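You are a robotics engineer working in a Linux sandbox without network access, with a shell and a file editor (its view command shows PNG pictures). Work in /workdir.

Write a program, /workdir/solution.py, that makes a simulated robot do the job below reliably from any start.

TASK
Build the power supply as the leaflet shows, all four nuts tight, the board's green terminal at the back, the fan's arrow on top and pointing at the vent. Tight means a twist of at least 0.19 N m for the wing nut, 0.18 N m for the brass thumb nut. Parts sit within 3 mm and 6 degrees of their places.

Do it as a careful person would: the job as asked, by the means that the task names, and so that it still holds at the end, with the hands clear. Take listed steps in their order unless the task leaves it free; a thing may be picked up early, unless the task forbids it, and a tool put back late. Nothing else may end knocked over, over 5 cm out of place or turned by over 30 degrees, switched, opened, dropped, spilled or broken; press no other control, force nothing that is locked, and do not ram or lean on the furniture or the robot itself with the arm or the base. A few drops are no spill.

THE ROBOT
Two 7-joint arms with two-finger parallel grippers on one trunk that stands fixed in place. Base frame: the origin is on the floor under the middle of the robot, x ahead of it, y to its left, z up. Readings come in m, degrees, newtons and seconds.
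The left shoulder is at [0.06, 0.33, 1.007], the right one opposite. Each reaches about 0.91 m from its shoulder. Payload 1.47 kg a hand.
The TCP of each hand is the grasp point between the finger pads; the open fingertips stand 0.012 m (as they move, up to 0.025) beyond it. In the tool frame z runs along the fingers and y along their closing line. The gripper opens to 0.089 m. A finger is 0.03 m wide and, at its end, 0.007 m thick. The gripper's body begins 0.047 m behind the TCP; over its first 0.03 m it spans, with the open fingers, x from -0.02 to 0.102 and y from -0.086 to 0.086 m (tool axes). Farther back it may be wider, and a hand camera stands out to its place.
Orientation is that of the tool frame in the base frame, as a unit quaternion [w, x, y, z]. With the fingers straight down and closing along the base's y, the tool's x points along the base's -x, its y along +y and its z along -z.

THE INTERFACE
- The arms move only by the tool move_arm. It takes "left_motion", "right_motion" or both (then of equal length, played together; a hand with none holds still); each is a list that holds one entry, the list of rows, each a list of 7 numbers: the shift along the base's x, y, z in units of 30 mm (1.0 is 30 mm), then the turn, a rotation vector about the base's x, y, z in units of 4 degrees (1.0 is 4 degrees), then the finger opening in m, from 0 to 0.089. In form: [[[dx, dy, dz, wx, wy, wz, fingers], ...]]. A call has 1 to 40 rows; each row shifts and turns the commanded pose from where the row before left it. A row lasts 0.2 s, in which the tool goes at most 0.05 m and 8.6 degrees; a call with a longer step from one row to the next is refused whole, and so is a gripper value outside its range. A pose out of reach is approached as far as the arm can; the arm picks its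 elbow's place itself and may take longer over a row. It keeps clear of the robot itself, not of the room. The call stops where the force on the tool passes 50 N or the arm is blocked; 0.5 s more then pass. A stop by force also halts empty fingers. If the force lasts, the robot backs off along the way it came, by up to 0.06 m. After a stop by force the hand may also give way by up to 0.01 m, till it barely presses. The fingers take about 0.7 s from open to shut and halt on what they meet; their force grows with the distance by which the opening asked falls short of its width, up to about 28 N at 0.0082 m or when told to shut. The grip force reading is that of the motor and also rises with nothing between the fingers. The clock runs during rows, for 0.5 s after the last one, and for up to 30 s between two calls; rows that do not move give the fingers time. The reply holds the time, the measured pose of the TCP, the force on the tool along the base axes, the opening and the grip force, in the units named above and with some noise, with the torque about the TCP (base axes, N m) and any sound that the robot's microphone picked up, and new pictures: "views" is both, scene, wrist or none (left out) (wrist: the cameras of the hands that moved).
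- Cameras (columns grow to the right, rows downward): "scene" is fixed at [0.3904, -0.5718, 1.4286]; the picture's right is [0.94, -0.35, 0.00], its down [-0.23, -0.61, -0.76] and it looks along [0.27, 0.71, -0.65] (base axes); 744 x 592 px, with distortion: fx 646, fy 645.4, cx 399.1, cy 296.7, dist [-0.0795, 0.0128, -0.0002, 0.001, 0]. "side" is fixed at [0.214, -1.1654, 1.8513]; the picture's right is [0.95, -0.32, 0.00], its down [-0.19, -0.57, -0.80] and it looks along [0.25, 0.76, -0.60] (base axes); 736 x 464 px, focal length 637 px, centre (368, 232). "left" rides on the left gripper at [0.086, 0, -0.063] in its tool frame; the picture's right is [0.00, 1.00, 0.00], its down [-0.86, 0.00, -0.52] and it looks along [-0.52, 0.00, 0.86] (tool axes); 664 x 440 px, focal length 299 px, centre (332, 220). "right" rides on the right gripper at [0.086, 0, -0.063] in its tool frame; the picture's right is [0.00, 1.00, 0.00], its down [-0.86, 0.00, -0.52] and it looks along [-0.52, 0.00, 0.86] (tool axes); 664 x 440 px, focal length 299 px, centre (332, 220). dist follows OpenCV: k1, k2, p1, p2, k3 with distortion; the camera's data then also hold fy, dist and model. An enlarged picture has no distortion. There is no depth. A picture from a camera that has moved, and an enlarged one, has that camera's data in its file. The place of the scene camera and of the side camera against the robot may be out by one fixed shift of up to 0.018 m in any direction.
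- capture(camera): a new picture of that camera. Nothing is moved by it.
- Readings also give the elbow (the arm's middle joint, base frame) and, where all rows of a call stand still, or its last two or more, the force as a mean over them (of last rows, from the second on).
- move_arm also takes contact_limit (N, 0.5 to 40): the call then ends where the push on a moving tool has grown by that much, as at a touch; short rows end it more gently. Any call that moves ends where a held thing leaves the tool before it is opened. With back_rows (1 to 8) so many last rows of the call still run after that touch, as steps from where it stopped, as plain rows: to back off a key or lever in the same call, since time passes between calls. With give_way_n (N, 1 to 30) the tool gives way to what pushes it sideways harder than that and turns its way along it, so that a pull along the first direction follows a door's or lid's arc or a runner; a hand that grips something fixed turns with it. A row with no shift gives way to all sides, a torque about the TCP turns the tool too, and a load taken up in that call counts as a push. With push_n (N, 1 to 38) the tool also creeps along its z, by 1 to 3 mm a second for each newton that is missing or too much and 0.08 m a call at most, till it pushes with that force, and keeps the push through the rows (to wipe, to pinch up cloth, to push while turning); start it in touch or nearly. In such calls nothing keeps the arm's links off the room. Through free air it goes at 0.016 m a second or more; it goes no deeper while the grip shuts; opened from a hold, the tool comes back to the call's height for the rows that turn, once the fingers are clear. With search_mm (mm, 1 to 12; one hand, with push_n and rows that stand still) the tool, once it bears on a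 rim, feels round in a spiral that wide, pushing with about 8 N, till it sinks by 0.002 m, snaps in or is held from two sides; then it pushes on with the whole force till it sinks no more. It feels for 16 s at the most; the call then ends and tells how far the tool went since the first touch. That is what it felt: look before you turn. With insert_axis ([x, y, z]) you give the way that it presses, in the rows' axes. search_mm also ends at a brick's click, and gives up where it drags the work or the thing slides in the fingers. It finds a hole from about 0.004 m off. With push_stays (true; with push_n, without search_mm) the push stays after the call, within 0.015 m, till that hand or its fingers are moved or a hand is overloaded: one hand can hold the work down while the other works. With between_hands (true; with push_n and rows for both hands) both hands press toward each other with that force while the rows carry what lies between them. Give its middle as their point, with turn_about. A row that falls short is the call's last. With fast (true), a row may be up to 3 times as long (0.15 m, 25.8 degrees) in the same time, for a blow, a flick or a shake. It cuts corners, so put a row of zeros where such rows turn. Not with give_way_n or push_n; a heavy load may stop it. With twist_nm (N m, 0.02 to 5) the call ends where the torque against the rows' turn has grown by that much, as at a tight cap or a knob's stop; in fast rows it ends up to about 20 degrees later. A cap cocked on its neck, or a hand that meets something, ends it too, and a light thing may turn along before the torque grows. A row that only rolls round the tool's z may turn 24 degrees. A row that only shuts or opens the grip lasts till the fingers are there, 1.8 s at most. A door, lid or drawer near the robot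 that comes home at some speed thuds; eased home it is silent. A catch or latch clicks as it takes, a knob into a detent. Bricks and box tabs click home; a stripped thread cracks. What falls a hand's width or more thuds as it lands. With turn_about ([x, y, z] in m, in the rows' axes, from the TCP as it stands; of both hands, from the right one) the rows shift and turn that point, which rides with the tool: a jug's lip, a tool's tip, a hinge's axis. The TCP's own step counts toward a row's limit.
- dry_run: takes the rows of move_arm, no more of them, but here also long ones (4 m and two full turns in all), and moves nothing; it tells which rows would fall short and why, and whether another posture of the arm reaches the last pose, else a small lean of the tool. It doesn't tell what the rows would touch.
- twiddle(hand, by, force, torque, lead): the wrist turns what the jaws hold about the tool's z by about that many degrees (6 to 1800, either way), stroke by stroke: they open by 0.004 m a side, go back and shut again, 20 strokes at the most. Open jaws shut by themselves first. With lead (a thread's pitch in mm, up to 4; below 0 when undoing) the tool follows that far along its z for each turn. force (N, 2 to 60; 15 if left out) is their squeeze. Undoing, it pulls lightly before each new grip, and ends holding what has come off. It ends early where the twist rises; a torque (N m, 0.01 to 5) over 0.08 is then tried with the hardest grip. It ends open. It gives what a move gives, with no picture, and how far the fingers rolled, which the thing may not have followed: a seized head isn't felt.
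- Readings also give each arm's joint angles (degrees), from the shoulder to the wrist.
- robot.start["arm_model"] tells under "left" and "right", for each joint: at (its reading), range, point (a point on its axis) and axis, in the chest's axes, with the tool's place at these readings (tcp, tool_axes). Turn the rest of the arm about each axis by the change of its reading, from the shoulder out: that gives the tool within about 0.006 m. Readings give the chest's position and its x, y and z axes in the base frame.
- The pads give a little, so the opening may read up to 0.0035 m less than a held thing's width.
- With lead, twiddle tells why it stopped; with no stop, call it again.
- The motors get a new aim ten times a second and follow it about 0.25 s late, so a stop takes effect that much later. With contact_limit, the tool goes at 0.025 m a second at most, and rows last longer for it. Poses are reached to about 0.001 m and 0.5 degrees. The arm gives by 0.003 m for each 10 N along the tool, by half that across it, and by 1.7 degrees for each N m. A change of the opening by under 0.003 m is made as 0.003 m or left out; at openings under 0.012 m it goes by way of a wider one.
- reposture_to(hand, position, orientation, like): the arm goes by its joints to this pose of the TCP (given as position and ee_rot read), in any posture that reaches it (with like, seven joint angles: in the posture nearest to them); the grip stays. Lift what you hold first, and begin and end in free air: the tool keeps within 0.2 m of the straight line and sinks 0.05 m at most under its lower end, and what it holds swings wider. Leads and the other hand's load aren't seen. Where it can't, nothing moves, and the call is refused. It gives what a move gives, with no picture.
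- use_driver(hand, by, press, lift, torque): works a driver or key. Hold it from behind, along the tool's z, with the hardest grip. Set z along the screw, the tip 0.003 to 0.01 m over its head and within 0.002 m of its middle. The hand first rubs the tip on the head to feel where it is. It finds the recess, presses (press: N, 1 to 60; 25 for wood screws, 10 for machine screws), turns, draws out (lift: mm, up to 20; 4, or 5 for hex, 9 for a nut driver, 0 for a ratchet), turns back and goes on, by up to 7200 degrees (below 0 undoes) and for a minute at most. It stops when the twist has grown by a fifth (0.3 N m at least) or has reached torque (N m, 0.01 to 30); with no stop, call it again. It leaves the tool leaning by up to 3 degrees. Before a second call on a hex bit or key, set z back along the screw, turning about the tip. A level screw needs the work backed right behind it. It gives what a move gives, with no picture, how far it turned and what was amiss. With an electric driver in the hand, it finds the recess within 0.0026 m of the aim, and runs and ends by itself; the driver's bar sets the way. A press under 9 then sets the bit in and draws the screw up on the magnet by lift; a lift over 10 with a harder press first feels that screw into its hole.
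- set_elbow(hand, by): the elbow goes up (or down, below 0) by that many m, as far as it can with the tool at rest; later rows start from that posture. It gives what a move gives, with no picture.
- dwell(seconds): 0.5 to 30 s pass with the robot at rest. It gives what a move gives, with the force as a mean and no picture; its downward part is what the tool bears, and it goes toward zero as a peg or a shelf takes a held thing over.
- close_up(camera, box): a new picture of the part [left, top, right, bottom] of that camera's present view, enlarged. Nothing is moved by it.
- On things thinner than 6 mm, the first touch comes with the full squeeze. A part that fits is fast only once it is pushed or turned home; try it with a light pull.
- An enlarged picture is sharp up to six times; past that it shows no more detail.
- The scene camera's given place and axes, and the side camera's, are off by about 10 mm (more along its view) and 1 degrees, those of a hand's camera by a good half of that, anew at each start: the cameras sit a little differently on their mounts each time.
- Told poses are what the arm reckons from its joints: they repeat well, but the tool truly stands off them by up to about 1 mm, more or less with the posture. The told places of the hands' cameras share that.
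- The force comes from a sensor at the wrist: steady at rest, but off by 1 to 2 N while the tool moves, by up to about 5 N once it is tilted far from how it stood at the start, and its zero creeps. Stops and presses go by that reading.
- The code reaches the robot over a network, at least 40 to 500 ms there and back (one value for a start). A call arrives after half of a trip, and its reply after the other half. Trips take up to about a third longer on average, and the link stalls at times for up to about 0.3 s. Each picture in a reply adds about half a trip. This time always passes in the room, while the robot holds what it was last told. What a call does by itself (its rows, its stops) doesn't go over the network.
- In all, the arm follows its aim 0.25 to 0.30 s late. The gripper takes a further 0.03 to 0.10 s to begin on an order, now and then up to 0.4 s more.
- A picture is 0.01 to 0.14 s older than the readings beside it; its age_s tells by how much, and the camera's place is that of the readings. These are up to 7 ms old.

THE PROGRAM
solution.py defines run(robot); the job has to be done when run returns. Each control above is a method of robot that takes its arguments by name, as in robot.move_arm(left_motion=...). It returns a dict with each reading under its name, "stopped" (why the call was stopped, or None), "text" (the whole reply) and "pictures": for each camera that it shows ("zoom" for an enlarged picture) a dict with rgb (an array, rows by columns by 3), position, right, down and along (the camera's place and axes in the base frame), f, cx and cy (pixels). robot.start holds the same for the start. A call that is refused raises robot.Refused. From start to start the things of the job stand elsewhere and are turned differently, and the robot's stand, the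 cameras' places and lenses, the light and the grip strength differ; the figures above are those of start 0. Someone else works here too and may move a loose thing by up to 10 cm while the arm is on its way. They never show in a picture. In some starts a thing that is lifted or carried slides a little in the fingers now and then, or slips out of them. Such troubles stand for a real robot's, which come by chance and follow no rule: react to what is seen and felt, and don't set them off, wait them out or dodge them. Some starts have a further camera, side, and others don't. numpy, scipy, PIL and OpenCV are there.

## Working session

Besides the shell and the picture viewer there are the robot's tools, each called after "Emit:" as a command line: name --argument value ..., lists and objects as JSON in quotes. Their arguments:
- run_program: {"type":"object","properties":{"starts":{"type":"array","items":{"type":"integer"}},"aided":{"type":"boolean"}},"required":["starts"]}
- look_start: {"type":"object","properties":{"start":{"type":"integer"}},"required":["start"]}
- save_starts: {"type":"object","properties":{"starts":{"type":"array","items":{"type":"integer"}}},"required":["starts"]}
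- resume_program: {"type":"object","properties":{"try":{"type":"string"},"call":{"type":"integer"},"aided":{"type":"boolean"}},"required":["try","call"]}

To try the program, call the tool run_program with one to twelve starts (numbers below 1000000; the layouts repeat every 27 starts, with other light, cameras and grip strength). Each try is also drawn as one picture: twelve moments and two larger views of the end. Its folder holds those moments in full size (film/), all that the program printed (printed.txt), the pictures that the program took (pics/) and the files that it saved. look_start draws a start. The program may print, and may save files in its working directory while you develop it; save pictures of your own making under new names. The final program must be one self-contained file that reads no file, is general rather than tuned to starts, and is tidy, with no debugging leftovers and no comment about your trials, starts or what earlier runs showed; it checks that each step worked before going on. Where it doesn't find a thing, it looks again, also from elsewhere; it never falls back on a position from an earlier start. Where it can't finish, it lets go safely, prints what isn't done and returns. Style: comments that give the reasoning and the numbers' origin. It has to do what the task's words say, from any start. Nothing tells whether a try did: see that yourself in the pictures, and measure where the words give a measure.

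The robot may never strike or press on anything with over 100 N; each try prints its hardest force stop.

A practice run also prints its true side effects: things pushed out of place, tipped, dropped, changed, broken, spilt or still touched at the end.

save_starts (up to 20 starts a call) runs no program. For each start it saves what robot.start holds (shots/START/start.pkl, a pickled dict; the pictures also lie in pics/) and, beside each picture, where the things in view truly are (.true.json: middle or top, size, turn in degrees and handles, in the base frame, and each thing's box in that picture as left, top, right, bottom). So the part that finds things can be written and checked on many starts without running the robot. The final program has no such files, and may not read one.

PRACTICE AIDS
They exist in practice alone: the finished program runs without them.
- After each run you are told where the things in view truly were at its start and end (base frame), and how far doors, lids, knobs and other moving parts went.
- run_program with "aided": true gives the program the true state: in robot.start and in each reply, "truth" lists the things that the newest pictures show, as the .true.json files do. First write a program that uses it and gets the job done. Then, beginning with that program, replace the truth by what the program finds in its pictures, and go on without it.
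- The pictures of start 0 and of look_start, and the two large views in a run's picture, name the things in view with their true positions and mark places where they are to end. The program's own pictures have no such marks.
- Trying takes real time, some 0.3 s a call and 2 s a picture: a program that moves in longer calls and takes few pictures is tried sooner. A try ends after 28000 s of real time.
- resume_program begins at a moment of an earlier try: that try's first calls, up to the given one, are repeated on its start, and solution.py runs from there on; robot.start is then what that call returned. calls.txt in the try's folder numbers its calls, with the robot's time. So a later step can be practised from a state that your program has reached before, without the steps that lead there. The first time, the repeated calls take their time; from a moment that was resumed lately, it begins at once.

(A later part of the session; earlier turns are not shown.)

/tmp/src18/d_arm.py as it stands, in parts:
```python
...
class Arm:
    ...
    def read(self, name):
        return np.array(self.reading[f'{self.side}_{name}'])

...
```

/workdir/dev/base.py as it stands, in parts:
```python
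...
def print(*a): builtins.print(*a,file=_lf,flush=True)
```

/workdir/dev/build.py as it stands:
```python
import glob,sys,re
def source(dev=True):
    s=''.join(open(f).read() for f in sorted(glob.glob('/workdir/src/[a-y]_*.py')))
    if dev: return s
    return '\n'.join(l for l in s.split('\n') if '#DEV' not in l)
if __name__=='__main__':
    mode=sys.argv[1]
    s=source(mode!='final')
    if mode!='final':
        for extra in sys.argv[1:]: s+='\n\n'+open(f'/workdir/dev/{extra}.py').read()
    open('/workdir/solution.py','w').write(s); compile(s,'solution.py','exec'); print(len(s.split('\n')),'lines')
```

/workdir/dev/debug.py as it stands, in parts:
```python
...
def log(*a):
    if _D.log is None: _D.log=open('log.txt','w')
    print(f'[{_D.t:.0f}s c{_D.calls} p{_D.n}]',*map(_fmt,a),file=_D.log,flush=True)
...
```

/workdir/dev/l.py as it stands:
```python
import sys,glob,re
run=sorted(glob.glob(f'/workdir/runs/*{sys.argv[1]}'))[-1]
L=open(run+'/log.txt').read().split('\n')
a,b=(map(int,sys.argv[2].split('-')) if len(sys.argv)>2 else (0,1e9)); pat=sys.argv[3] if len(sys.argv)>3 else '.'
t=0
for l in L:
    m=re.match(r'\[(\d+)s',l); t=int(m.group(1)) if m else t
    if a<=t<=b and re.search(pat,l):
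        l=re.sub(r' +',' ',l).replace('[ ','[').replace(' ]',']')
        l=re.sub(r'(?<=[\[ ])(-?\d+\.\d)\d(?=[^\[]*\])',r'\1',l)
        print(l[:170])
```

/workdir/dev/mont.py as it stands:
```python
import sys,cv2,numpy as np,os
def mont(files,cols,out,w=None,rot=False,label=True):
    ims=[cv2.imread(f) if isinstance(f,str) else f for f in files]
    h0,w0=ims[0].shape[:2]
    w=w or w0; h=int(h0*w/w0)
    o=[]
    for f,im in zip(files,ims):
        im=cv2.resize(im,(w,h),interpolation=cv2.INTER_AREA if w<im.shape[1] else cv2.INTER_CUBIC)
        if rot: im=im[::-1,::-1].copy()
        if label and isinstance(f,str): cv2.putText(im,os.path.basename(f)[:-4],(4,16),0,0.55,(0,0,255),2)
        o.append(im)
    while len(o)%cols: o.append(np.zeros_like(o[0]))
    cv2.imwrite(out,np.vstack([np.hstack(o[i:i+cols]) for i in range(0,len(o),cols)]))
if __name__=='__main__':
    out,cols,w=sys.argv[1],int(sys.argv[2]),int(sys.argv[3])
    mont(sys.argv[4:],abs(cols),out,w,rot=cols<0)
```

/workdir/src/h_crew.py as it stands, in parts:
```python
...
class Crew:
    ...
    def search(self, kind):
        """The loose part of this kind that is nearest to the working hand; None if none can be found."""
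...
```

```bash
cd /workdir && cat > /tmp/s2.py <<'E'
import glob,re,sys,collections,numpy as np
out=[]
for f in sorted(glob.glob('/workdir/runs/0[12][0-9]_*/log.txt')):
    n=int(f.split('/')[-2][:3])
    if n<17 or n==20: continue
    L=open(f).read().split('\n')
    for i,l in enumerate(L):
        if '] grip steel disc' in l:
            h=re.search(r'TRUE\[(.*?)\]',L[i+1]); lo=[x for x in L[i+1:i+5] if '] lower' in x]
            if not lo or not h: continue
            j=L.index(lo[0],i)
            z=float(re.search(r'lower \[(.*?)\]',lo[0]).group(1).split()[2])
            out.append((z,f.split('/')[-2],np.array(h.group(1).split(),float).round(1),re.sub(' +',' ',L[j+1])[:100]))
out.sort(key=lambda x:-x[0])
for o in out[:26]: print(*o)
print(np.percentile([o[0] for o in out],[0,10,50,70]))
E
python /tmp/s2.py; python dev/stats1.py spacer 'thumb nut' transformer fan board| grep -v '(0, ' | cut -c1-130 | head -60
```

```text
5.31 018_start168 [ 0.6 -0.7  1.7] [926s c597 p92] grip steel disc 0 0.85 0.85 [ 0.23 -0.03 -0.85] [0.39 0.21 0.32]
3.84 018_start168 [1.3 0.8 2.9] [910s c581 p90] grip steel disc 0 0.87 0.87 [ 0.06 0.02 -0.12] [-0.14 -1.48 -0.1 ]
3.57 021_start250 [-0.6  0.4 -1.5] [1391s c744 p128] grip steel disc 0 0.92 0.92 [-0.09 0.01 -0.32] [-0.23 -1.22 -0.01]
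3.26 017_start148 [0.6 0.5 1.7] [1436s c720 p108] grip steel disc 0 0.80 0.80 [ 0.14 -0.01 -0.63] [-0.38 -0.71 -0.21]
3.18 018_start168 [1.3 0.2 3.2] [918s c589 p91] grip steel disc 0 0.90 0.90 [ 1.33 -0.45 -1.45] [0.58 0.71 0.41]
2.98 021_start250 [-0.6  0.2 -0.4] [1381s c736 p127] grip steel disc 0 0.92 0.92 [ 0.05 0. -0.08] [ 0.01 -0.05 0. ]
2.89 021_start250 [-0.3  0.3 -0.6] [1403s c754 p129] grip steel disc 0 0.94 0.94 [-0.07 -0. -0.32] [-0.73 -0.24 -0.09]
2.77 021_start250 [-0.2  0.5 -0.5] [1369s c726 p126] grip steel disc 0 0.93 0.93 [-0.05 -0.03 -0.05] [-0.01 -0.3 0. ]
2.6 021_start250 [-0.4 -0.  -1.3] [1414s c763 p130] grip steel disc 0 0.94 0.94 [ 0.06 0.02 -0.19] [ 0. -0.29 0.01]
2.24 021_start268 [ 1.6 -0.8  4.5] [1018s c568 p106] seated steel disc 0.67 [-0.11 -0.07 5.75] yaw -95.46 TRUE[ 2.5 -1. 8.1] t20 y-99.0
2.22 018_start180 [ 0.3 -0.2 -0.4] [1098s c578 p85] grip steel disc 0 0.95 0.95 [-0.1 -0.03 0.09] [ 0.06 -0.15 0.04]
2.11 021_start250 [-0.3 -0.1 -0.9] [1423s c770 p131] grip steel disc 0 0.91 0.91 [ 0. 0. -0.26] [-0.46 -0.57 -0.05]
2.05 018_start168 [1.6 0.2 2.4] [968s c630 p96] grip steel disc 0 0.89 0.89 [ 0.33 -0.06 -0.3 ] [-0.34 -1.19 -0.22]
1.46 017_start148 [-0.1  0.2  0.3] [1468s c744 p111] grip steel disc 0 0.82 0.82 [ 0.15 -0.04 -0.22] [ 0.14 -0.1 0.1 ]
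1.27 017_start24 [0.9 0.7 0.2] [1256s c746 p86] seated steel disc 0.94 [-0.09 -0.28 -0.87] yaw -98.80 TRUE[ 0.6 1. -0.6] t0 y-117.0
1.16 017_start138 [ 0.2 -1.4 -0.7] [1247s c713 p140] seated steel disc 0.96 [ 0.2 -0.76 -1.26] yaw -83.48 TRUE[ 0.4 -1.6 -0.9] t0 y-100
1.14 017_start151 [-0.  -0.   1.1] [1092s c662 p94] seated steel disc 0.92 [0.21 0.87 0.14] yaw -77.98 TRUE[ 0.4 0.5 -0.5] t0 y-117.0
1.11 017_start158 [0.1 0.9 0.3] [968s c533 p82] seated steel disc 0.91 [ 0.03 -0.31 -1.63] yaw -101.44 TRUE[-0.1 0.4 -1.1] t0 y-128.
0.98 017_start24 [0.6 1.3 0.7] [1220s c722 p83] seated steel disc 0.81 [ 0.18 0.21 -1.69] yaw -98.56 TRUE[1.8 1. 0.1] t0 y-118.0
0.97 018_start180 [0.4 0.4 0.2] [1113s c589 p86] seated steel disc 1.00 [-0.03 -0.78 -0.73] yaw -93.84 TRUE[-0.4 -0.7 -1.2] t0 y-99.
0.96 021_start250 [-0.4  0.6 -1.4] [1438s c778 p132] lower [ 0.48 -0.12 -0.04] [-0.3 0.1 0.4] None
0.89 021_start249 [0.  0.6 0.5] [889s c581 p87] seated steel disc 1.00 [ 0.24 0.51 -0.63] yaw -77.79 TRUE[ 0.2 0.9 -0.5] t0 y-105.0
0.86 021_start263 [ 0.2 -0.3 -0.4] [1013s c573 p86] seated steel disc 0.91 [-0. -0.2 -0.38] yaw -107.88 TRUE[-0. -0.3 -1. ] t0 y-113.0
0.85 017_start148 [-0.4  0.7  0.2] [1412s c702 p106] grip steel disc 0 0.88 0.88 [-0.13 -0.05 -0.03] [-0.78 -0.85 -0.44]
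0.85 017_start148 [ 0.6 -0.1  0.6] [1459s c737 p110] grip steel disc 0 0.80 0.80 [ 0.16 0. -0.31] [-0.12 -0.23 -0.07]
0.83 017_start148 [ 0.2  0.6 -0.1] [1489s c755 p112] lower [ 0.57 -0. 0.11] [-0.2 0. 0.1] None
[-0.79  -0.21   0.46   0.706]
spacer 220 xy err pct [0.6 1.1 1.5 2. ] z [-2.  -1.4 -0.7  0.   0.6  1.2  1.3] alt hyp 7
    017_start142 [359s c215 p61] held T (9, 0.93, 0.94) [ 1.2 -0.  -1.6] [-1.  -0.5 -1.5] 0
    017_start148 [468s c235 p70] held T (13, 0.99, 0.9) [-0.5  0.  -0.3] [-0.2  0.2  0. ] 17
    018_start174 [232s c118 p50] held T (1, 0.86, 0.85) [-1.1 -0.   0.8] [-0.8 -1.5 -0.1] 0
    018_start181 [357s c209 p70] held T (1, 0.69, 0.65) [-1.2  0.   1.1] [1.4 0.6 1.3] 0
    019_start204 [331s c159 p57] held T (25, 0.92, 0.72) [-0.7 -0.1  1.8] [-1.1 -0.9  1.3] 0
    021_start250 [500s c268 p83] held T (13, 0.94, 0.84) [-0.1 -0.  -0.4] [-0.6  1.2 -1.5] 163
    021_start263 [324s c171 p55] held T (13, 0.99, 0.87) [-0.5 -0.  -0.4] [ 0.3 -0.1 -1. ] 17
thumb nut 119 xy err pct [0.8 1.5 1.9 2.1] z [-0.9 -0.6 -0.1  0.7  1.8  2.6  5.7] alt hyp 17
    017_start142 [657s c412 p78] held T (17, 0.78, 0.8) [-0.4  0.   0.1] [-1.   1.4 -0.9] 17
    017_start145 [676s c357 p62] held T (12, 0.8, 0.68) [-2.2  0.   1.9] [ 0.4 -1.2  0.4] 6
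    017_start152 [723s c345 p101] held  (16, 0.55, 0.43) [  4.2   0.1 -14.2] [-0.5  0.3 -0.2] 0
    017_start152 [1047s c475 p168] held (18, 0.52, 0.15) [ 5.  -0.1 -8.7] [ 1.4 -1.6  5.7] 27
    017_start153 [591s c315 p84] held T (3, 0.73, 0.69) [-1.8  0.1  1.7] [0.6 1.8 2.5] 1
    017_start153 [724s c376 p106] held  (1, 0.75, 0.72) [-1.8  0.1  1.3] [0.4 1.4 1.5] 0
    017_start24 [401s c224 p60] held T (1, 0.76, 0.76) [-1.6  0.   0.9] [1.2 0.1 1.2] 0
    017_start24 [762s c426 p66] held T (1, 0.74, 0.7) [-1.1 -0.   1.2] [1.3 0.5 1.1] 0
    018_start162 [634s c353 p64] held T (1, 0.65, 0.61) [-1.7  0.1  1.1] [0.4 0.6 1.7] 1
    018_start174 [398s c219 p62] held T (6, 0.61, 0.15) [-2.3 -0.   6.8] [0.7 0.1 0.8] 1
    018_start177 [465s c235 p63] held T (1, 0.89, 0.87) [-0.7  0.   0.6] [0.6 0.  0.6] 1
    018_start180 [399s c209 p59] held T (3, 0.79, 0.78) [-2.  -0.   2.4] [1.3 0.4 2. ] 0
    018_start181 [521s c302 p87] held T (4, 0.55, 0.51) [-3.1  0.   2.8] [1.9 0.7 3.4] 2
    019_start189 [439s c217 p59] held T (3, 0.64, 0.61) [-2.2  0.1  1.7] [1.3 1.1 2.5] 1
    021_start247 [473s c314 p70] held T (2, 0.71, 0.65) [ 1.5  0.  -1.1] [ 0.1 -0.   0.4] 2
    021_start247 [492s c330 p72] held T (2, 0.8, 0.73) [ 3.  -0.   1.1] [ 0.8 -0.   0.9] 1
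    021_start250 [703s c386 p99] held T (7, 0.78, 0.35) [-3.6  0.   7.5] [0.5 1.1 1.3] 1
fan 69 xy err pct [0.7 1.5 1.9 4.2] z [-1.2 -0.7 -0.3  0.4  1.2  2.4 10.7] alt hyp 14
    017_start136 [388s c216 p67] held T (1, 0.76, 0.66) [-0.5 -0.   0.4] [0.6 0.3 1. ] 0
    017_start136 [443s c256 p73] held T (1, 0.74, 0.66) [-0.4 -0.   0.5] [0.  0.2 0.3] 0
    017_start136 [472s c277 p76] held T (4, 0.76, 0.7) [-0.7  0.   0.6] [0.3 0.4 0.8] 0
    017_start136 [497s c295 p79] held T (1, 0.74, 0.68) [-0.4 -0.   0.1] [ 0.2 -0.2  1.2] 0
    017_start136 [526s c316 p82] held T (4, 0.73, 0.68) [-0.8 -0.   0.5] [0.2 0.7 1. ] 0
    017_start136 [552s c335 p85] held T (4, 0.74, 0.68) [-0.5 -0.   0.7] [0.4 0.1 0.5] 0
    017_start136 [580s c356 p88] held T (1, 0.75, 0.69) [-0.3 -0.   0.1] [ 0.6 -0.2  1.1] 0
    017_start136 [611s c380 p91] held T (1, 0.74, 0.63) [-1.1 -0.1  0.3] [0.1 0.3 0.9] 0
    017_start136 [640s c401 p94] held T (1, 0.73, 0.68) [-0.4 -0.   0.4] [0.1 0.2 0.8] 0
    017_start136 [668s c421 p97] held T (1, 0.74, 0.69) [-0.5 -0.   0.3] [-0.2 -0.   0.3] 0
    017_start136 [693s c439 p100] held  (1, 0.75, 0.66) [-0.3 -0.   0.4] [ 0.3 -0.2  1.2] 0
    017_start138 [1998s c1119 p193] hel (19, 0.71, 0.9) [-6.1  0.2  9.2] [-0.2 -4.2 10.7] 90
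    017_start138 [2070s c1161 p200] hel (3, 0.91, 0.69) [-1.3  0.   1.8] [1.6 0.4 0.5] 0
    018_start168 [1460s c908 p120] held (4, 0.67, 0.64) [-1.2 -0.   3.1] [-0.4  0.9  1.7] 2
board 49 xy err pct [0.5 1.  1.4 1.5] z [-1.9 -1.8 -1.4 -0.7  0.   0.5  0.5] alt hyp 2
    018_start162 [330s c193 p55] held T (3, 0.86, 0.61) [-1.5 -0.   3.8] [ 0.9  0.3 -0.7] 1
    019_start197 [340s c198 p67] held T (3, 0.86, 0.57) [-1.7 -0.   4.5] [ 0.3  0.3 -0.9] 3
rubber pad 90 xy err pct [0.5 1.  1.4 1.6] z [-0.6 -0.5 -0.3  0.1  0.9  1.5  1.7] alt hyp 1
transformer 82 xy err pct [0.6 1.1 1.3 1.6] z [-0.9 -0.7 -0.5 -0.   0.6  0.9  1.3] alt hyp 3
    017_start145 [936s c511 p74] held T (8, 0.86, 0.33) [-1.   0.   6.4] [-0.5 -0.7 -0.3] 0
    017_start151 [1002s c601 p88] held  (3, 0.86, 0.42) [-2.5  0.1  6.9] [-0.4  0.6 -0.3] 1
    019_start193 [471s c228 p59] held T (2, 0.86, 0.83) [-1.   0.   1.3] [ 1.2 -0.3  1.3] 0
steel disc 109 xy err pct [0.6 1.3 1.8 3.3] z [-1.5 -1.4 -0.6  0.2  1.1  3.2  5. ] alt hyp 12
wing nut 237 xy err pct [ 0.6  1.3  1.9 14.3] z [-16.7  -1.3  -0.7  -0.1   0.6   1.2   2.8] alt hyp 14
seated spacer 172 [0.54 0.58 0.67 0.75 0.84] bad 28 [0.08, 0.08, 0.09, 0.09, 0.1, 0.13]
seated board 41 [0.87 0.89 0.89 0.9  0.92] bad 3 [0.02, 0.05, 0.05]
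seated thumb nut 239 [0.24 0.56 0.69 0.74 0.8 ] bad 3 [0.1, 0.12, 0.15]
seated rubber pad 80 [0.82 0.84 0.93 0.97 0.97] bad 0 []
seated transformer 80 [0.81 0.82 0.84 0.86 0.87] bad 0 []
seated steel disc 75 [0.7  0.8  0.9  0.92 0.96] bad 179 [0.53, 0.54, 0.55, 0.57, 0.67, 0.76]
seated wing nut 209 [0.61 0.64 0.69 0.74 0.78] bad 10 [0.11, 0.16, 0.68, 0.7, 0.73, 0.74]
seated fan 32 [0.51 0.52 0.6  0.62 0.68] bad 3 [0.1, 0.13, 0.31]
```

```bash
cd /workdir && cat dev/lib.py; sed -n 1,80p dev/debug.py; ls runs/021_start268 | head; ls runs/021_start268/* | sed -n 1,12p
```

```text
import sys,pickle,time,os,glob,json
os.environ.setdefault('OMP_NUM_THREADS','1'); os.environ.setdefault('OPENBLAS_NUM_THREADS','1')
sys.path.insert(0,'/workdir/dev')
import build
for _f in sorted(glob.glob('/workdir/src/[a-y]_*.py')): exec(compile(open(_f).read(),_f,'exec'))
from mont import mont
def log(*a): pass
snap=trace=vs_truth=checkpoint=log
np.set_printoptions(precision=2,suppress=True,linewidth=170)
def overlay(view,bodies,up=1,label='',crop=None,found=False):
    im=cv2.resize(view.rgb[...,::-1],None,fx=up,fy=up,interpolation=cv2.INTER_CUBIC); allp=[]
    for b in bodies:
        m=view.match(b,0.6)
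        if not m: continue
        px=m.found-m.normals*m.offsets[:,None]; allp.append(px)
        q=m.clarity*np.exp(-(m.offsets/m.reach)**2)
        for p,n,c in zip(px,m.normals,q):
            t=n[::-1]*(1,-1)*2; a=((p+.5)*up-.5+t)*16; bb=((p+.5)*up-.5-t)*16
            cv2.line(im,tuple(int(x) for x in a),tuple(int(x) for x in bb),(0,0,255) if c<.3 else (255,0,255) if c<.6 else (255,255,0),1,cv2.LINE_AA,4)
    if crop and allp:
        P=np.vstack(allp)*up; c=(P.min(0)+P.max(0))/2; r=(P.max(0)-P.min(0)).max()*crop/2+4
        s=400/(2*r); im=cv2.warpAffine(im,np.array([[s,0,200-s*c[0]],[0,s,200-s*c[1]]]),(400,400),flags=cv2.INTER_AREA if s<1 else cv2.INTER_LINEAR)
    elif crop: im=cv2.resize(im,(400,400))
    cv2.putText(im,label,(4,18),0,0.55,(0,0,255),2)
    return im
def told(p):
    T=np.eye(4); T[:3,:3]=Rotation.from_matrix(np.c_[p['right'],p['down'],p['along']]).as_matrix(); T[:3,3]=np.array(p['position'])*1000; return T
def load_old(run,mode='cam'):
    L=pickle.load(open(f'/workdir/runs/{run}/log.pkl','rb')); mounts={h:Estimate(CAMERA_MOUNT,8,0.7) for h in('left','right')}; V=[]; last=None
    for i,e in enumerate(L):
        if e['cam'] not in mounts: continue
        T=told(e['pic'])@inv(CAMERA_MOUNT)
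        if mode=='tcp': T[:3,3]=np.array(e['state'][e['cam']+'_position'])*1000
        if last is None or norm(T-last)>0.5: slack=Estimate(np.eye(4),0.5,0.1)
        last=T
        scr=[(gripper_shape(round(e['state'][e['cam']+'_gripper_width']*1000)),T)] if 'gripper_shape' in globals() else []
        v=View(e['pic'],T,slack,mounts[e['cam']],scr); v.tag=e['tag']; v.i=i; v.hand=e['cam']; v.state=e['state']; V.append(v)
    return V,mounts
def pv(T): return np.r_[T[:3,3],turn_of(T)]
from scipy.spatial import cKDTree
def shape_fit(builder,par,names,bodies_views,free=(),reach=0.8,sig=1.0):
    """one Gauss-Newton step on shape parameters jointly with poses; bodies_views: [(body,[views])]"""
    base=builder(**par); D=[]
    for n in names:
        s=builder(**{**par,n:par[n]+0.04})
        f=np.c_[s.points,s.left+s.right]; _,j=cKDTree(f).query(np.c_[base.points,base.left+base.right])
        d=s.points[j]-base.points; t=base.strides/norm(base.strides,axis=1)[:,None]; d-=t*(d*t).sum(1)[:,None]
        d[norm(d,axis=1)>0.2]=0; D.append(d/0.04)
    D=np.array(D); tree=cKDTree(base.points)
    U=[b for b,_ in bodies_views]+list(free); k=len(names)
    H=np.diag(np.r_[np.full(k,sig**-2.),np.concatenate([e.spread**-2. for e in U])])
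    g=H@np.r_[np.zeros(k),np.concatenate([pv(inv(e.pose)@e.prior) for e in U])]
    for body,views in bodies_views:
        body.shape=base
        for view in views:
            m=view.match(body,reach)
            if not m: continue
            world=placed(body.pose,m.points); px,depth=view.project(world); n=m.normals; r=m.offsets
            sl=np.c_[n,-((px-view.centre)*n).sum(1)/view.f]@view.camera[:3,:3].T*(view.f/depth)[:,None]
            fr={body:(body.pose,1),view.mount:(view.camera,-1),view.slack:(view.tool@view.slack.pose,-1)}
            J=np.zeros((len(r),len(U),6))
            for i,u in enumerate(U):
                if u in fr:
                    P,s=fr[u]; J[:,i]=s*np.c_[sl@P[:3,:3],np.radians(np.cross(world-P[:3,3],sl))@P[:3,:3]]
            J=np.c_[(D[:,tree.query(m.points)[1]]*(sl@body.pose[:3,:3])).sum(2).T,J.reshape(len(r),-1)]
            w=m.clarity*m.weights/5/(.16+(.1/m.scale)**2)/(1+(3*r/m.reach)**2)
            H+=J.T@(J*w[:,None]); g+=J.T@(r*w)
    x=np.linalg.solve(H,g); sd=np.sqrt(np.diag(inv(H)))
    for n,d in zip(names,x): par[n]=par[n]+float(d)
    for u,s in zip(U,x[k:].reshape(-1,6)): u.pose=u.pose@frame(s[:3],s[3:])
    base=builder(**par)
    for b,_ in bodies_views: b.shape=base
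    return ' '.join(f'{n}={par[n]:.2f}'+('?' if s>.25 else '') for n,s in zip(names,sd))
import inspect
def defaults(f): return {k:v.default for k,v in inspect.signature(f).parameters.items()}
def load_cal(mode='cam'):
    V,mounts=load_old('006_start0',mode); C=pickle.load(open('/workdir/dev/cal.pkl','rb'))
    mounts['left'].pose=CAMERA_MOUNT@frame((-8.85,-.9,-.3),np.degrees([.0029,-.0008,-.0032]))
    mounts['right'].pose=CAMERA_MOUNT@frame((-3.2,2.9,-7.3),np.degrees([.0015,.0101,-.0012]))
    for v in V:
        T=np.eye(4); T[:3,:3]=Rotation.from_matrix(C[v.i]['R']).as_matrix(); T[:3,3]=C[v.i]['c']*1000
        v.slack.pose=inv(v.tool)@T@inv(v.mount.pose)
    return V,mounts
def load_views(run):
    L=pickle.load(open(f'/workdir/runs/{run}/views.pkl','rb')); mounts={h:Estimate(CAMERA_MOUNT,6,0.6) for h in('left','right')}; V=[]; last=None
    for e in L:
        T=e['tool']
        if last is None or norm(T-last)>0.5: slack=Estimate(np.eye(4),0.5,0.1)
        last=T
        pic=dict(rgb=cv2.imdecode(e['png'],1),f=e['f'],cx=e['c'][0],cy=e['c'][1])
        v=View(pic,T,slack,mounts[e['hand']],[(fingers(round(e['width'])),T)]); v.tag=e['tag']; v.hand=e['hand']; v.width=e['width']; V.append(v)
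        v.tiles=[View(dict(rgb=cv2.imdecode(t['png'],1),f=t['f'],cx=t['c'][0],cy=t['c'][1]),T,slack,mounts[e['hand']],v.screens) for t in e.get('tiles',[])]
    return V,mounts
def load_run(run):
    V,m=load_views(run); M,C,S=pickle.load(open(f'/workdir/runs/{run}/cal.pkl','rb'))
    for h in m: m[h].pose=M[h]
    for v,s in zip(V,S): v.slack.pose=s
    return V,m,C
RUNS=[r.split('/')[-2] for r in sorted(glob.glob('/workdir/runs/*/cal.pkl'))]
def loadv(run,i):
    e=pickle.load(open(f'/workdir/runs/{run}/dbg/{i:03d}.pkl','rb'))
    v=View(dict(rgb=cv2.imdecode(e['jpg'],1),f=e['f'],cx=e['c'][0],cy=e['c'][1]),e['tool'],Estimate(e['slack'],.5,.1),Estimate(e['mount'],6,.6),[(fingers(round(e['width'])),e['tool'])]); return v,e
import os,time,traceback,pickle,io,sys
np.set_printoptions(precision=2,suppress=True,linewidth=200)
_D=SimpleNamespace(log=None,n=0,calls=0,t=0,trace=None,t0=time.time(),truth=[],ck=0,last=None)
_NAMES={'spacer':'nylon spacer','thumb nut':'brass thumb nut','wing nut':'wing nut','rubber pad':'rubber pad','steel disc':'steel clamp disc','transformer':'ring transformer','board':'rectifier board','fan':'fan'}
def _fmt(x):
    if isinstance(x,(float,np.floating)): return f'{x:.2f}'
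    if isinstance(x,(list,tuple)): return '('+' '.join(map(_fmt,x))+')'
    return str(x)
def log(*a):
    if _D.log is None: _D.log=open('log.txt','w')
    print(f'[{_D.t:.0f}s c{_D.calls} p{_D.n}]',*map(_fmt,a),file=_D.log,flush=True)
def pv(T): return np.r_[T[:3,3],turn_of(T)]
def tilt_of(T): return round(angle_between(-Z,T[:3,0])-90)
def vs_truth(kind,middle):
    c=[(np.array(t['centre'])*1000-middle,t) for t in _D.truth if _NAMES[kind.name] in t['name'] and 'centre' in t]
    if not c: return ''
    d,t=min(c,key=lambda x:norm(x[0])); return f"TRUE{d.round(1)} t{t.get('tilt')} y{t.get('yaw')}"
class Counted:
    def __init__(s,robot): s.robot=robot; s.start=robot.start; s.Refused=robot.Refused
    def __getattr__(s,name):
        def call(**a):
            _D.calls+=1
            r=getattr(s.robot,name)(**a)
            if r.get('truth') is not None and name in('capture','close_up'):
                t=r['truth']; _D.truth=t['things'] if isinstance(t,dict) else t
            return r
        return call
def trace(arm,control,arguments):
    if _D.trace is None: _D.trace=open('trace.txt','w')
    _D.t=arm.reading['time_s']; rows=arguments.get(arm.side+'_motion',[[]])[0]
    print(f'c{_D.calls} {_D.t:.1f}',arm.side[0],control[:4],len(rows),arm.pose[:3,3].round(1),'err',(arm.pose-arm.aim)[:3,3].round(1) if control=='move_arm' else '',f'w{arm.width:.1f} g{arm.read("gripper_force")}','F',arm.read('ft_force'),'T',arm.read('torque').round(3),arm.read('joint angles').round().astype(int),(arm.reading['stopped'] or '')[:90],file=_D.trace,flush=True)
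    for l in arm.reading['text'].split('\n'):
        if 'sound' in l or 'heard' in l: log('SOUND',l[:150])
def snap(view,bodies,label):
    os.makedirs('dbg',exist_ok=True); im=view.rgb[...,::-1].copy()
    for b in bodies:
        if m:=view.match(b,0.6):
            for p,n,c in zip(m.pixels,m.normals,m.clarity*np.exp(-(m.offsets/m.reach)**2)):
                t=n[::-1]*(1,-1)*1.5
                cv2.line(im,tuple(int(x) for x in (p+t)*16),tuple(int(x) for x in (p-t)*16),(0,0,255) if c<.3 else (255,0,255) if c<.6 else (255,255,0),1,cv2.LINE_AA,4)
    cv2.putText(im,f'{_D.n} {label}',(6,28),0,0.9,(0,0,255),2); cv2.imwrite(f'dbg/{_D.n:03d}.jpg',im)
    pickle.dump(dict(jpg=cv2.imencode('.png',view.rgb)[1],f=view.f,c=view.centre+.5,tool=view.tool,slack=view.slack.pose,mount=view.mount.pose,width=getattr(view,'width',89),truth=_D.truth,bodies=[(getattr(getattr(b,'kind',None),'name',None),b.pose) for b in bodies]),open(f'dbg/{_D.n:03d}.pkl','wb'))
    _D.n+=1
def _named():
    g=globals(); d={k:v for k,v in g.items() if isinstance(v,(Kind,Shape)) or isinstance(v,type) and v.__module__==Kind.__module__}
    d.update({k+'.shape':v.shape for k,v in list(d.items()) if isinstance(v,Kind)}); return d
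def checkpoint(f,tag):
    ids={id(v):k for k,v in _named().items()}
    class P(pickle.Pickler):
        def persistent_id(s,o): return 'ROBOT' if isinstance(o,Counted) else ids.get(id(o))
    os.makedirs('ck',exist_ok=True)
    for p in f.bench.loose+f.bench.fitted:
        if p.kind is not FAN: p.views=[]
        for v in p.views: v.levels={}
    f.bench.last_trials=[]
    P(open(f'ck/{_D.calls}.pkl','wb')).dump(f); log('CHECKPOINT',_D.calls,tag)
def restore(path,robot):
    d=_named(); d['ROBOT']=robot
    class U(pickle.Unpickler):
        def persistent_load(s,k): return d[k]
    f=U(open(path,'rb')).load(); _D.calls=int(os.path.basename(path)[:-4]); return f
START=int(os.getcwd().split('start')[-1].split('_')[0]) if 'start' in os.getcwd() else -1
OVER=()
def overtighten(s):
    if START in OVER:
        out=[]; z=s.arm.twist
        for _ in range(18): s.turn(-2); out.append(round(100*s.arm.twist))
        log('UNDO',z,*out)
        return s.tighten()
def usage():
    import resource; log('cpu',time.process_time(),'real',time.time()-_D.t0,'MB',resource.getrusage(0).ru_maxrss//1024)
calls.txt
ck
dbg
film
film.png
log.txt
pics
printed.txt
solution.py
trace.txt
runs/021_start268/calls.txt
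runs/021_start268/film.png
runs/021_start268/log.txt
runs/021_start268/printed.txt
runs/021_start268/solution.py
runs/021_start268/trace.txt

runs/021_start268/ck:
1052.pkl
111.pkl
134.pkl
1378.pkl
```

```bash
cd /workdir && python dev/l.py 021_start250 1320-1530 | cut -c1-150; cat src/g_plan.py
```

```text
[1329s c699 p122] lower [-0.0 0.0 -1.0] [-0.1 -0.2 -3.1] None
[1335s c704 p122] seated transformer 0.87 [-0.3 -0.0 -0.6] yaw -76.19 TRUE[-0.3 0.6 -1.5] t0 y-23.0
[1335s c704 p123] CHECKPOINT 704 transformer
[1335s c704 p123] plan steel disc left 2.29 final True give 5 grip [48.] [0.7] tilt 15 15 spare 272.92
[1342s c708 p123] examine True steel disc 0.92 125.19 [-214.3 -40.8 3.3] tilt 1.64 11 TRUE[-0.5 1.2 -0.7] t0 y-75.0
[1342s c708 p124] plan steel disc left 1.54 final True give 5 grip [48.] [0.3] tilt 2 0 spare 227.47
[1354s c715 p124] lower [-0.1 0.0 -0.4] [-0.2 0.4 0.5] None
[1355s c716 p124] take steel disc width 48.00 46.30 force [-0.4 0.1 0.5]
[1360s c719 p124] grip steel disc 0 0.90 0.90 [0.2 -0.0 -0.2] [-0.7 -1.4 -0.0]
[1360s c719 p125] held TRUE[-0.2 0.5 -0.5] t2 y-69.0
[1360s c720 p125] chassis 0.70 [-0.1 2.3 -0.2 0.0 0.0 0.0]
[1366s c723 p126] lower [-1.2 -0.4 2.7] [-0.6 -0.1 0.6] stopped in row 6 (
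[1369s c726 p126] grip steel disc 0 0.93 0.93 [-0.0 -0.0 -0.0] [-0.0 -0.3 0.]
[1369s c726 p127] held TRUE[-0.6 0.2 -0.4] t0 y-69.0
[1369s c727 p127] chassis 0.71 [-0.3 0.0 -0.0 0. -0.0 -0.0]
[1378s c733 p127] lower [-0.7 -0.6 2.9] [-0.5 0.1 0.4] stopped in row 5 (
[1381s c736 p127] grip steel disc 0 0.92 0.92 [0.0 0. -0.0] [0.0 -0.0 0.]
[1381s c736 p128] held TRUE[-0.6 0.4 -1.5] t0 y-69.0
[1381s c737 p128] chassis 0.71 [-0.2 0.2 0.1 -0. 0. 0.0]
[1388s c741 p128] lower [0.4 0.2 3.5] [-0.5 -0.1 0.7] stopped in row 5 (
[1391s c744 p128] grip steel disc 0 0.92 0.92 [-0.0 0.0 -0.3] [-0.2 -1.2 -0.0]
[1391s c744 p129] held TRUE[-0.3 0.3 -0.6] t1 y-69.0
[1391s c745 p129] chassis 0.72 [0.1 -0.3 -0.2 0. -0.0 0.]
[1400s c751 p129] lower [0.1 0.1 2.8] [-0.2 -0.2 0.7] stopped in row 5 (
[1403s c754 p129] grip steel disc 0 0.94 0.94 [-0.0 -0. -0.3] [-0.7 -0.2 -0.0]
[1403s c754 p130] held TRUE[-0.4 -0. -1.3] t1 y-69.0
[1403s c755 p130] chassis 0.71 [0.0 0.2 0.0 -0.0 0.0 -0.]
[1412s c760 p130] lower [0.6 0.4 2.6] [0.1 0.1 1.2] stopped in row 5 (
[1414s c763 p130] grip steel disc 0 0.94 0.94 [0.0 0.0 -0.1] [0. -0.2 0.0]
[1414s c763 p131] held TRUE[-0.3 -0.1 -0.9] t0 y-69.0
[1414s c764 p131] chassis 0.71 [-0.3 -0.1 0.0 -0. -0. -0.0]
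[1420s c767 p131] lower [0.0 0.1 2.1] [-0.1 0.2 0.7] stopped in row 5 (
[1423s c770 p131] grip steel disc 0 0.91 0.91 [0. 0. -0.2] [-0.4 -0.5 -0.0]
[1423s c770 p132] held TRUE[-0.4 0.6 -1.4] t1 y-69.0
[1423s c771 p132] chassis 0.70 [0.1 0.2 0.1 0. 0. 0.0]
[1429s c774 p132] lower [0.3 -0.1 0.9] [-0.4 -0.1 0.6] stopped in row 5 (
[1438s c778 p132] lower [0.4 -0.1 -0.0] [-0.3 0.1 0.4] None
[1443s c783 p132] examine True steel disc 0.94 124.59 [-213.7 -42.9 3.7] tilt 2.19 11 TRUE[0.3 0.2 -0.9] t0 y-75.0
[1450s c787 p133] chassis 0.83 [-0.1 -1.8 0.5 0.0 0.0 -0.1]
[1450s c788 p133] seated steel disc 0.15 [0.3 0.0 3.4] yaw -73.99 TRUE[-67.7 100.1 -33.8] t0 y-75.0
[1453s c790 p134] chassis 0.82 [0.7 -0.4 0.0 0.0 0.0 0.0]
[1453s c791 p134] seated steel disc 0.27 [-0.1 0.3 2.4] yaw -75.79 TRUE[-67.3 100.9 -33.8] t0 y-75.0
[1456s c793 p135] chassis 0.80 [-0.1 0.3 0.2 0.0 -0.0 -0.0]
[1456s c794 p135] seated steel disc 0.20 [-0.2 0.2 6.2] yaw -74.97 TRUE[-67.6 100.6 -34.] t0 y-75.0
[1456s c794 p136] plan steel disc left 2.33 final True give 5 grip [48.] [0.5] tilt 17 15 spare 279.53
[1461s c798 p136] examine True steel disc 0.91 126.72 [-213.7 -41.0 2.8] tilt 1.47 11 TRUE[-0.1 0.3 -0.8] t0 y-75.0
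[1461s c798 p137] plan steel disc left 1.14 final True give 5 grip [48.] [0.8] tilt 16 15 spare 284.15
[1470s c803 p137] lower [0.0 -0.1 0.4] [0.2 0.2 1.] None
[1472s c804 p137] take steel disc width 48.00 48.00 force [0.1 0. 1.4]
[1477s c807 p137] grip steel disc 24 0.88 0.79 [-0.6 -0.0 0.1] [0.5 -2.1 -0.0]
[1477s c807 p138] held TRUE[-0.2 0.1 -0.7] t2 y-112.0
[1477s c808 p138] chassis 0.89 [-0. -0.2 -0.3 -0.1 -0.0 0.0]
[1484s c812 p138] lower [0.3 -0.4 -0.1] [0.2 0. 0.6] None
[1490s c817 p138] seated steel disc 0.95 [0.3 -0.2 -1.5] yaw -71.56 TRUE[0.7 -0.3 -1.7] t0 y-113.0
[1490s c817 p139] CHECKPOINT 817 steel disc
[1490s c817 p139] plan steel disc left 2.28 final True give 5 grip [48.] [0.7] tilt 14 15 spare 254.25
[1495s c821 p139] examine True steel disc 0.96 135.03 [-314.9 -41.1 2.8] tilt 0.20 11 TRUE[-0.7 -0.6 -0.6] t0 y-75.0
[1495s c821 p140] plan steel disc left 1.07 final True give 5 grip [48.] [0.7] tilt 15 15 spare 258.30
[1503s c825 p140] lower [0.2 -0.3 -0.0] [0.2 0. 1.3] None
[1505s c826 p140] take steel disc width 48.00 47.50 force [0.1 0.1 1.2]
[1511s c829 p140] grip steel disc 0 0.88 0.88 [-1.0 0.3 0.2] [-1.7 -0.7 -1.0]
[1511s c829 p141] held TRUE[0.5 1.6 0.5] t1 y-128.0
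[1511s c830 p141] chassis 0.83 [0.6 -0.1 -0.5 -0.0 0.0 0.0]
[1521s c836 p141] lower [-0.5 0.3 0.6] [-0.1 0. 0.9] None
[1526s c841 p141] seated steel disc 1.00 [0.2 0.5 -0.0] yaw -74.22 TRUE[-0.4 0.9 -1.1] t0 y-129.0
[1526s c841 p142] CHECKPOINT 841 steel disc
[1526s c841 p142] plan wing nut left 13.29 final False give 3 grip [34.8] [3.8] tilt 1 65 spare 294.76


# ---------------------------------------------------------------------------
# Planning: which arm takes a part how, and where it must be set down in between.
# ---------------------------------------------------------------------------

GAP = 5  # between each pad and the part while the fingers pass it
FIRST_TURN = 30  # by which a nut is started before the fingers leave it
OVERRUN = 30  # by which a stroke may go on to tighten a wing nut, which can't be taken anew at just any angle
SIGHT = np.array([-0.7, 0, 0.7])  # from the camera to the fingertips, in the tool frame


@functools.cache
def hand_points(width, opening):
    """Points round the space that the fingertips sweep as they shut, and points round the rest of the hand."""
    rim = [(x, 0) for x in np.linspace(-13.3, 13.3, 6)] + [(x, up) for x in (-15.8, 15.8) for up in range(3, 41, 6)]
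    rib = [(0, 11)] + [(x, up) for x in (-7.8, 7.8) for up in range(11, 45, 6)]
    layers = [(rim, width, 0), (rib, opening, 14)]
    layers += [(rim, apart, 7) for apart in np.linspace(width, opening, 2 + int(opening - width) // 12)]
    tips = [(x, apart / 2 + out, fingertip(apart) - up) for outline, apart, out in layers for x, up in outline]
    rest = Shape(HAND.solids + fingers(opening).solids[3::4], step=20).points
    return np.vstack([tips, np.multiply(tips, (1, -1, 1))]), rest[np.unique(rest // 14, True, axis=0)[1]]


def strain(arm, tools, looking=True):
    """How awkward each pose of the tool is; infinite if the arm cannot take it or its camera would see too little."""
    costs = np.full(len(tools), np.inf)
    tilt, slant = np.degrees(np.arccos(np.clip(-tools[:, 2, 2], -1, 1))), np.degrees(abs(tools[:, 2, 1]))
    oblique = np.degrees(np.arccos(-tools[:, 2, :3] @ SIGHT)) * looking
    spare = arm.spare_reach(tools)
    index = np.flatnonzero((tilt < 72) & (slant < 27) & (oblique < 66) & (spare > 12))
    if len(index):
        spin = arm.lean_and_spin(tools[index])[1]
        # Poses that differ by a few millimetres only are equally sound, so one stands in for them.
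        _, first, twin = np.unique(tools[index, :3, :3].round(2), True, True, axis=0)
        sound = arm.solve(tools[index[first]])[1][twin.ravel()] & (abs(spin) < 155)
        total = ((tilt / 45) ** 2 + (slant / 15) ** 2 + (oblique / 55) ** 2 + 10 / spare)[index] + (spin / 150) ** 2
        costs[index[sound]] = total[sound]
    return costs


def lift_needed(relief, tools, width, opening, margin=1):
    """By how much each pose has to be raised to keep the fingertips just clear, and the hand well clear."""
    tips, rest = hand_points(width, opening)
    return np.concatenate([np.maximum(relief.intrusion(tips, some, margin) + 0.2, relief.intrusion(rest, some, 10) + 4)
                           for some in np.array_split(tools, 1 + len(tools) // 500)])


class Stop:
    """Poses, all equally good, at which a part is taken or left; the tool may stay higher than that by give.

    spin: how far the hand has to be able to turn on from there. misses: poses of the tool that failed to take it.
    """

    def __init__(self, poses, relief, give=0.6, taking=False, final=False, cost=0.0, spin=0, gap=GAP, misses=()):
        self.poses, self.relief, self.give, self.gap = poses, relief, give, gap
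        self.taking, self.final, self.cost, self.spin, self.misses = taking, final, cost, spin, misses

    def table(self, arm, grips):
        """The cost of each pose with each grip, and by how much the tool has to stay higher."""
        tools = (self.poses[:, None] @ grips.tool).reshape(-1, 4, 4)
        costs, lifts = strain(arm, tools, self.taking or self.final), np.zeros(len(tools))
        if self.taking and norm(arm.aim[:2, 3] - self.poses[0, :2, 3]) < 90:
            # A hand that already hovers here has had a close look, so stay with it and its attitude.
            costs -= 1.5 * np.clip(1 - norm(turn_of(inv(arm.aim) @ tools), axis=1) / 40, 0, 1)
        if self.taking:
            # Only upright fingers bring their rubber down to the ground, where a loose pinch often lies.
            leaning = np.clip(abs(tools[:, 2, :2]) * (10, 30) - 1, 0, 5).sum(1)
            costs += np.tile(~grips.firm, len(self.poses)) * leaning
        for miss in self.misses:
            costs += 4 * (angle_between(miss[2, :3], tools[:, 2, :3]) < 7)
        widths = np.tile(np.ceil(grips.width), len(self.poses))
        for width in np.unique(widths[np.isfinite(costs)]):
            some, opening = np.flatnonzero(np.isfinite(costs) & (widths == width)), min(width + 2 * self.gap, OPEN)
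            lifts[some] = lift_needed(self.relief, tools[some], width, opening)
            costs[some] += np.where(lifts[some] > self.give, np.inf, 0.15 * np.maximum(lifts[some] + 1, 0))
            # A near miss is allowed, but room to spare is better.
            some = some[lifts[some] <= self.give]
            wide = lift_needed(self.relief, tools[some], width, opening, 4)
            costs[some] += np.clip(wide - np.maximum(lifts[some], 0), 0, 6) / 4
        return costs.reshape(len(self.poses), -1), lifts.reshape(len(self.poses), -1).clip(0)

    def best(self, arm, grips):
        """For each grip: its least cost here, and the part's pose that gives that cost."""
        costs, lifts = self.table(arm, grips)
        costs = np.max([np.roll(costs, i, axis=0) for i in range(1 + self.spin // 15)], axis=0)
        best, each = costs.argmin(0), np.arange(len(grips))
        poses = self.poses[best]
        poses[:, 2, 3] += lifts[best, each]
        return np.where(grips.firm | (not self.final), costs[best, each] + self.cost, np.inf), poses


def best_move(arms, grips, source, targets):
    """The cheapest way to take a part at the source and leave it at one of the targets."""
    best = SimpleNamespace(cost=np.inf)
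    for arm in arms:
        costs, poses = source.best(arm, grips)
        costs += grips.cost
        for target in sorted(targets, key=lambda stop: stop.cost):
            index = np.flatnonzero(costs + target.cost < best.cost)
            index = index[np.argsort(costs[index])[:1200]]
            if len(index):
                totals, ends = target.best(arm, grips[index])
                totals += costs[index]
                if totals.min() < best.cost:
                    i, end = index[totals.argmin()], ends[totals.argmin()]
                    best = SimpleNamespace(cost=totals.min(), arm=arm, grip=grips[[i]], tool=poses[i] @ grips.tool[i],
                                           gap=source.gap, target=target, end=end)
    return best


def free_spots(bench, relief, arms):
    """Up to three places on the mat with room round them, those within easy reach of both arms first."""
    spots = placed(bench.pose, box(range(-360, 361, 15), range(-170, 81, 15), (MAT_Z - FLOOR_Z,)))
    spots[:, 2] = MAT_Z
    columns, rows = relief.cells(spots).T
    room = cv2.distanceTransform(np.uint8(relief.maps[0] < MAT_Z + 2), cv2.DIST_L2, 3)[rows, columns]
    merit = np.minimum(room, 80) - 0.1 * np.max([norm(spots - arm.shoulder, axis=1) for arm in arms], axis=0)
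    merit[room < 42] = -np.inf
    for _ in range(3):
        if np.isfinite(merit.max()):
            yield (spot := spots[merit.argmax()])
            merit[norm(spots - spot, axis=1) < 150] = -np.inf


def resting_stops(arms, kind, spot, relief, rests, onward):
    """The stops for leaving a part at the spot in one of these rests, each with the cost of going on from there."""
    for attitude in kind.all_round(rests, 30):
        taken = Stop(kind.alike(standing(kind.shape, attitude, spot)), relief, taking=True)
        # Each further move is a further chance of a mishap.
        cost = best_move(arms, kind.grips, taken, onward).cost + 2
        # Each way of letting go: toward where the part leans, by how much, from how high, and at what risk.
        ways = [(0, 0, 3, 0)]
        if attitude[2, 2] > 0.99 and kind.lean:
            for heading in (0, 180) if kind.fold else range(0, 360, 30):
                ways += [(heading, kind.lean, 3, kind.lean / 25), (heading, 1.4 * kind.lean, 7, 8)]
        for heading, lean, give, risk in ways * bool(np.isfinite(cost)):
            leaning = attitude @ frame(turn=heading * Z) @ frame(turn=(0, lean, 0)) @ frame(turn=-heading * Z)
            yield Stop(kind.alike(standing(kind.shape, leaning, spot)), relief, give, cost=cost + risk)


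def plan_assembly(bench, arms, part, seat):
    """The next move that brings the part toward its seat, with the cost of the whole way."""
    kind, relief = part.kind, bench.relief(bench.bodies(without=part))
    source = Stop(kind.alike(part.pose), relief, taking=True, misses=bench.misses)
    goal = Stop(kind.alike(seat), relief, kind.drop, final=True)
    if kind.thread:
        # A nut comes tight up to 45 degrees past the angle at which it was put on, so the hand must reach that too.
        goal = Stop(seat @ frame(kind.thread * Z) @ ALL_TURNS, relief, 0, final=True, spin=FIRST_TURN + 15)
    best = best_move(arms, kind.grips, source, [goal] if part.certain else [])
    if best.cost < 9 or all(np.isinf(source.best(arm, kind.grips)[0]).all() for arm in arms):
        return best
    # Stand it up on the mat and take it anew. One that is far from upright has to lie on its side first.
    for spot in free_spots(bench, relief, arms):
        stops = list(resting_stops(arms, kind, spot, relief, kind.rests[:1], [goal]))
        best = min(best, best_move(arms, kind.grips, source, stops), key=lambda move: move.cost)
        if np.isinf(best.cost) and not kind.reversible and (part.pose[2, 2] < -0.4 or kind is FAN):
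            stops = list(resting_stops(arms, kind, spot, relief, kind.rests[1:3], stops))
            best = best_move(arms, kind.grips, source, stops)
        if np.isfinite(best.cost):
            break
    return best


def plan_clearing(bench, arms, part):
    """A move that takes the part out of a tight place by any pinch at all, and leaves it as it lies on free mat."""
    relief, attitude = bench.relief(bench.bodies(without=part)), frame(turn=turn_of(part.pose))
    closings = [inv(attitude) @ frame(turn=(0, 0, heading)) @ frame(turn=(slant, 0, 0))
                for heading in range(0, 360, 10) for slant in (-24, -12, 0, 12, 24)]
    grips = grips_of([loose_pinch(part.shape, closing, range(-15, 75, 10)) for closing in closings],
                     (-8, -4, -2, 0, 1, 2, 3, 4.5, 6.5, 9), (-15, -13, -11.5, -10, -7, 0, 7, 10, 12, 14))
    grips = np.concatenate([grips, part.kind.grips]).view(np.recarray)
    # If free mat has not helped, let it go atilt, so that it may come to lie in some other way.
    attitudes = ALL_TURNS[::2] @ attitude @ frame(turn=(0, 25 * part.cleared, 0))
    stops = [Stop(np.array([standing(part.shape, attitude, spot) for attitude in attitudes]), relief, 5, cost=rank)
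             for rank, spot in enumerate(free_spots(bench, relief, arms))]
    # Failing a square pinch, the jaws come in askew and the part turns to suit them; failing that, barely open.
    askews = ([(0, 0, 0), (0, 5, 0), (0, -5, 0)], [(12, 5, 0), (-12, 5, 0), (0, 5, 12), (0, 5, -12)],
              [(22, 0, 0), (-22, 0, 0)])
    best = SimpleNamespace(cost=np.inf)
    for rank, (gap, skews) in enumerate(itertools.product((GAP, 1.5), askews)):
        source = Stop(part.pose[None], relief, taking=True, cost=rank, gap=gap, misses=bench.misses)
        for skew in skews:
            askew = grips.copy()
            askew.tool = grips.tool @ turned_about((0, 0, 20), skew)
            best = min(best, best_move(arms, askew, source, stops), key=lambda move: move.cost)
        if best.cost < 14:
            break
    return best


def plan(bench, arms, part, seat):
    """The next move for this part: toward its seat, else out of a tight place, else a neighbour out of its way."""
    move = plan_assembly(bench, arms, part, seat)
    move.part = part
    near = [other for other in bench.loose if not other.raised and (other is part or not other.cleared)
            and norm(other.middle - part.middle) < other.shape.radius + part.shape.radius + 45]
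    for other in sorted(near, key=lambda other: norm(other.middle - part.middle)):
        detour = 40 if other.cleared else 14
        if move.cost > detour + 12:
            clearing = plan_clearing(bench, arms, other)
            clearing.part, clearing.cost = other, clearing.cost + detour
            move = min(move, clearing, key=lambda move: move.cost)
    return move if np.isfinite(move.cost) else None


def plan_strokes(bench, arms, nut, seat, last):
    """The arm, the grip and the stretch of turn that suit best for screwing a nut down, or for the last stroke."""
    kind, grips, best = nut.kind, nut.kind.keys, SimpleNamespace(cost=np.inf)
    poses = frame(seat[:3, 3], azimuth(nut.pose[:, 0]) * Z) @ inv(ALL_TURNS)
    stop = Stop(poses, bench.relief(bench.bodies(without=nut)), 0, gap=kind.sweep)
    # Short strokes take long, but far out the hand can only lean toward the nut from the arm's side.
    extras = {length: 400 / length for length in ((180, 90) if kind.fold else (240, 180, 120, 75, 45))}
    if kind.fold and last:
        # This one begins on the wings' faces, or failing that across their tips.
        extras[30] = np.tile(np.r_[-2, [np.inf] * 5, 2, [np.inf] * 5], 2)[:, None]
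    for arm in arms:
        # The twist is read about the TCP, so that is best kept on the nut's axis.
        costs = stop.table(arm, grips)[0] + grips.cost + norm(grips.tool[:, :2, 3], axis=1) / 8
        for length, extra in extras.items():
            count = (length + OVERRUN * bool(kind.fold)) // 15 + 1
            means = np.mean([np.roll(costs, -i, axis=0) for i in range(count)], axis=0) + extra
            first, i = np.unravel_index(means.argmin(), means.shape)
            if means.min() < best.cost:
                best = SimpleNamespace(cost=means.min(), arm=arm, tool=poses[first] @ grips.tool[i], length=length,
                                       angle=-15 * first % length, width=grips.width[i])
    return best if np.isfinite(best.cost) else None
```

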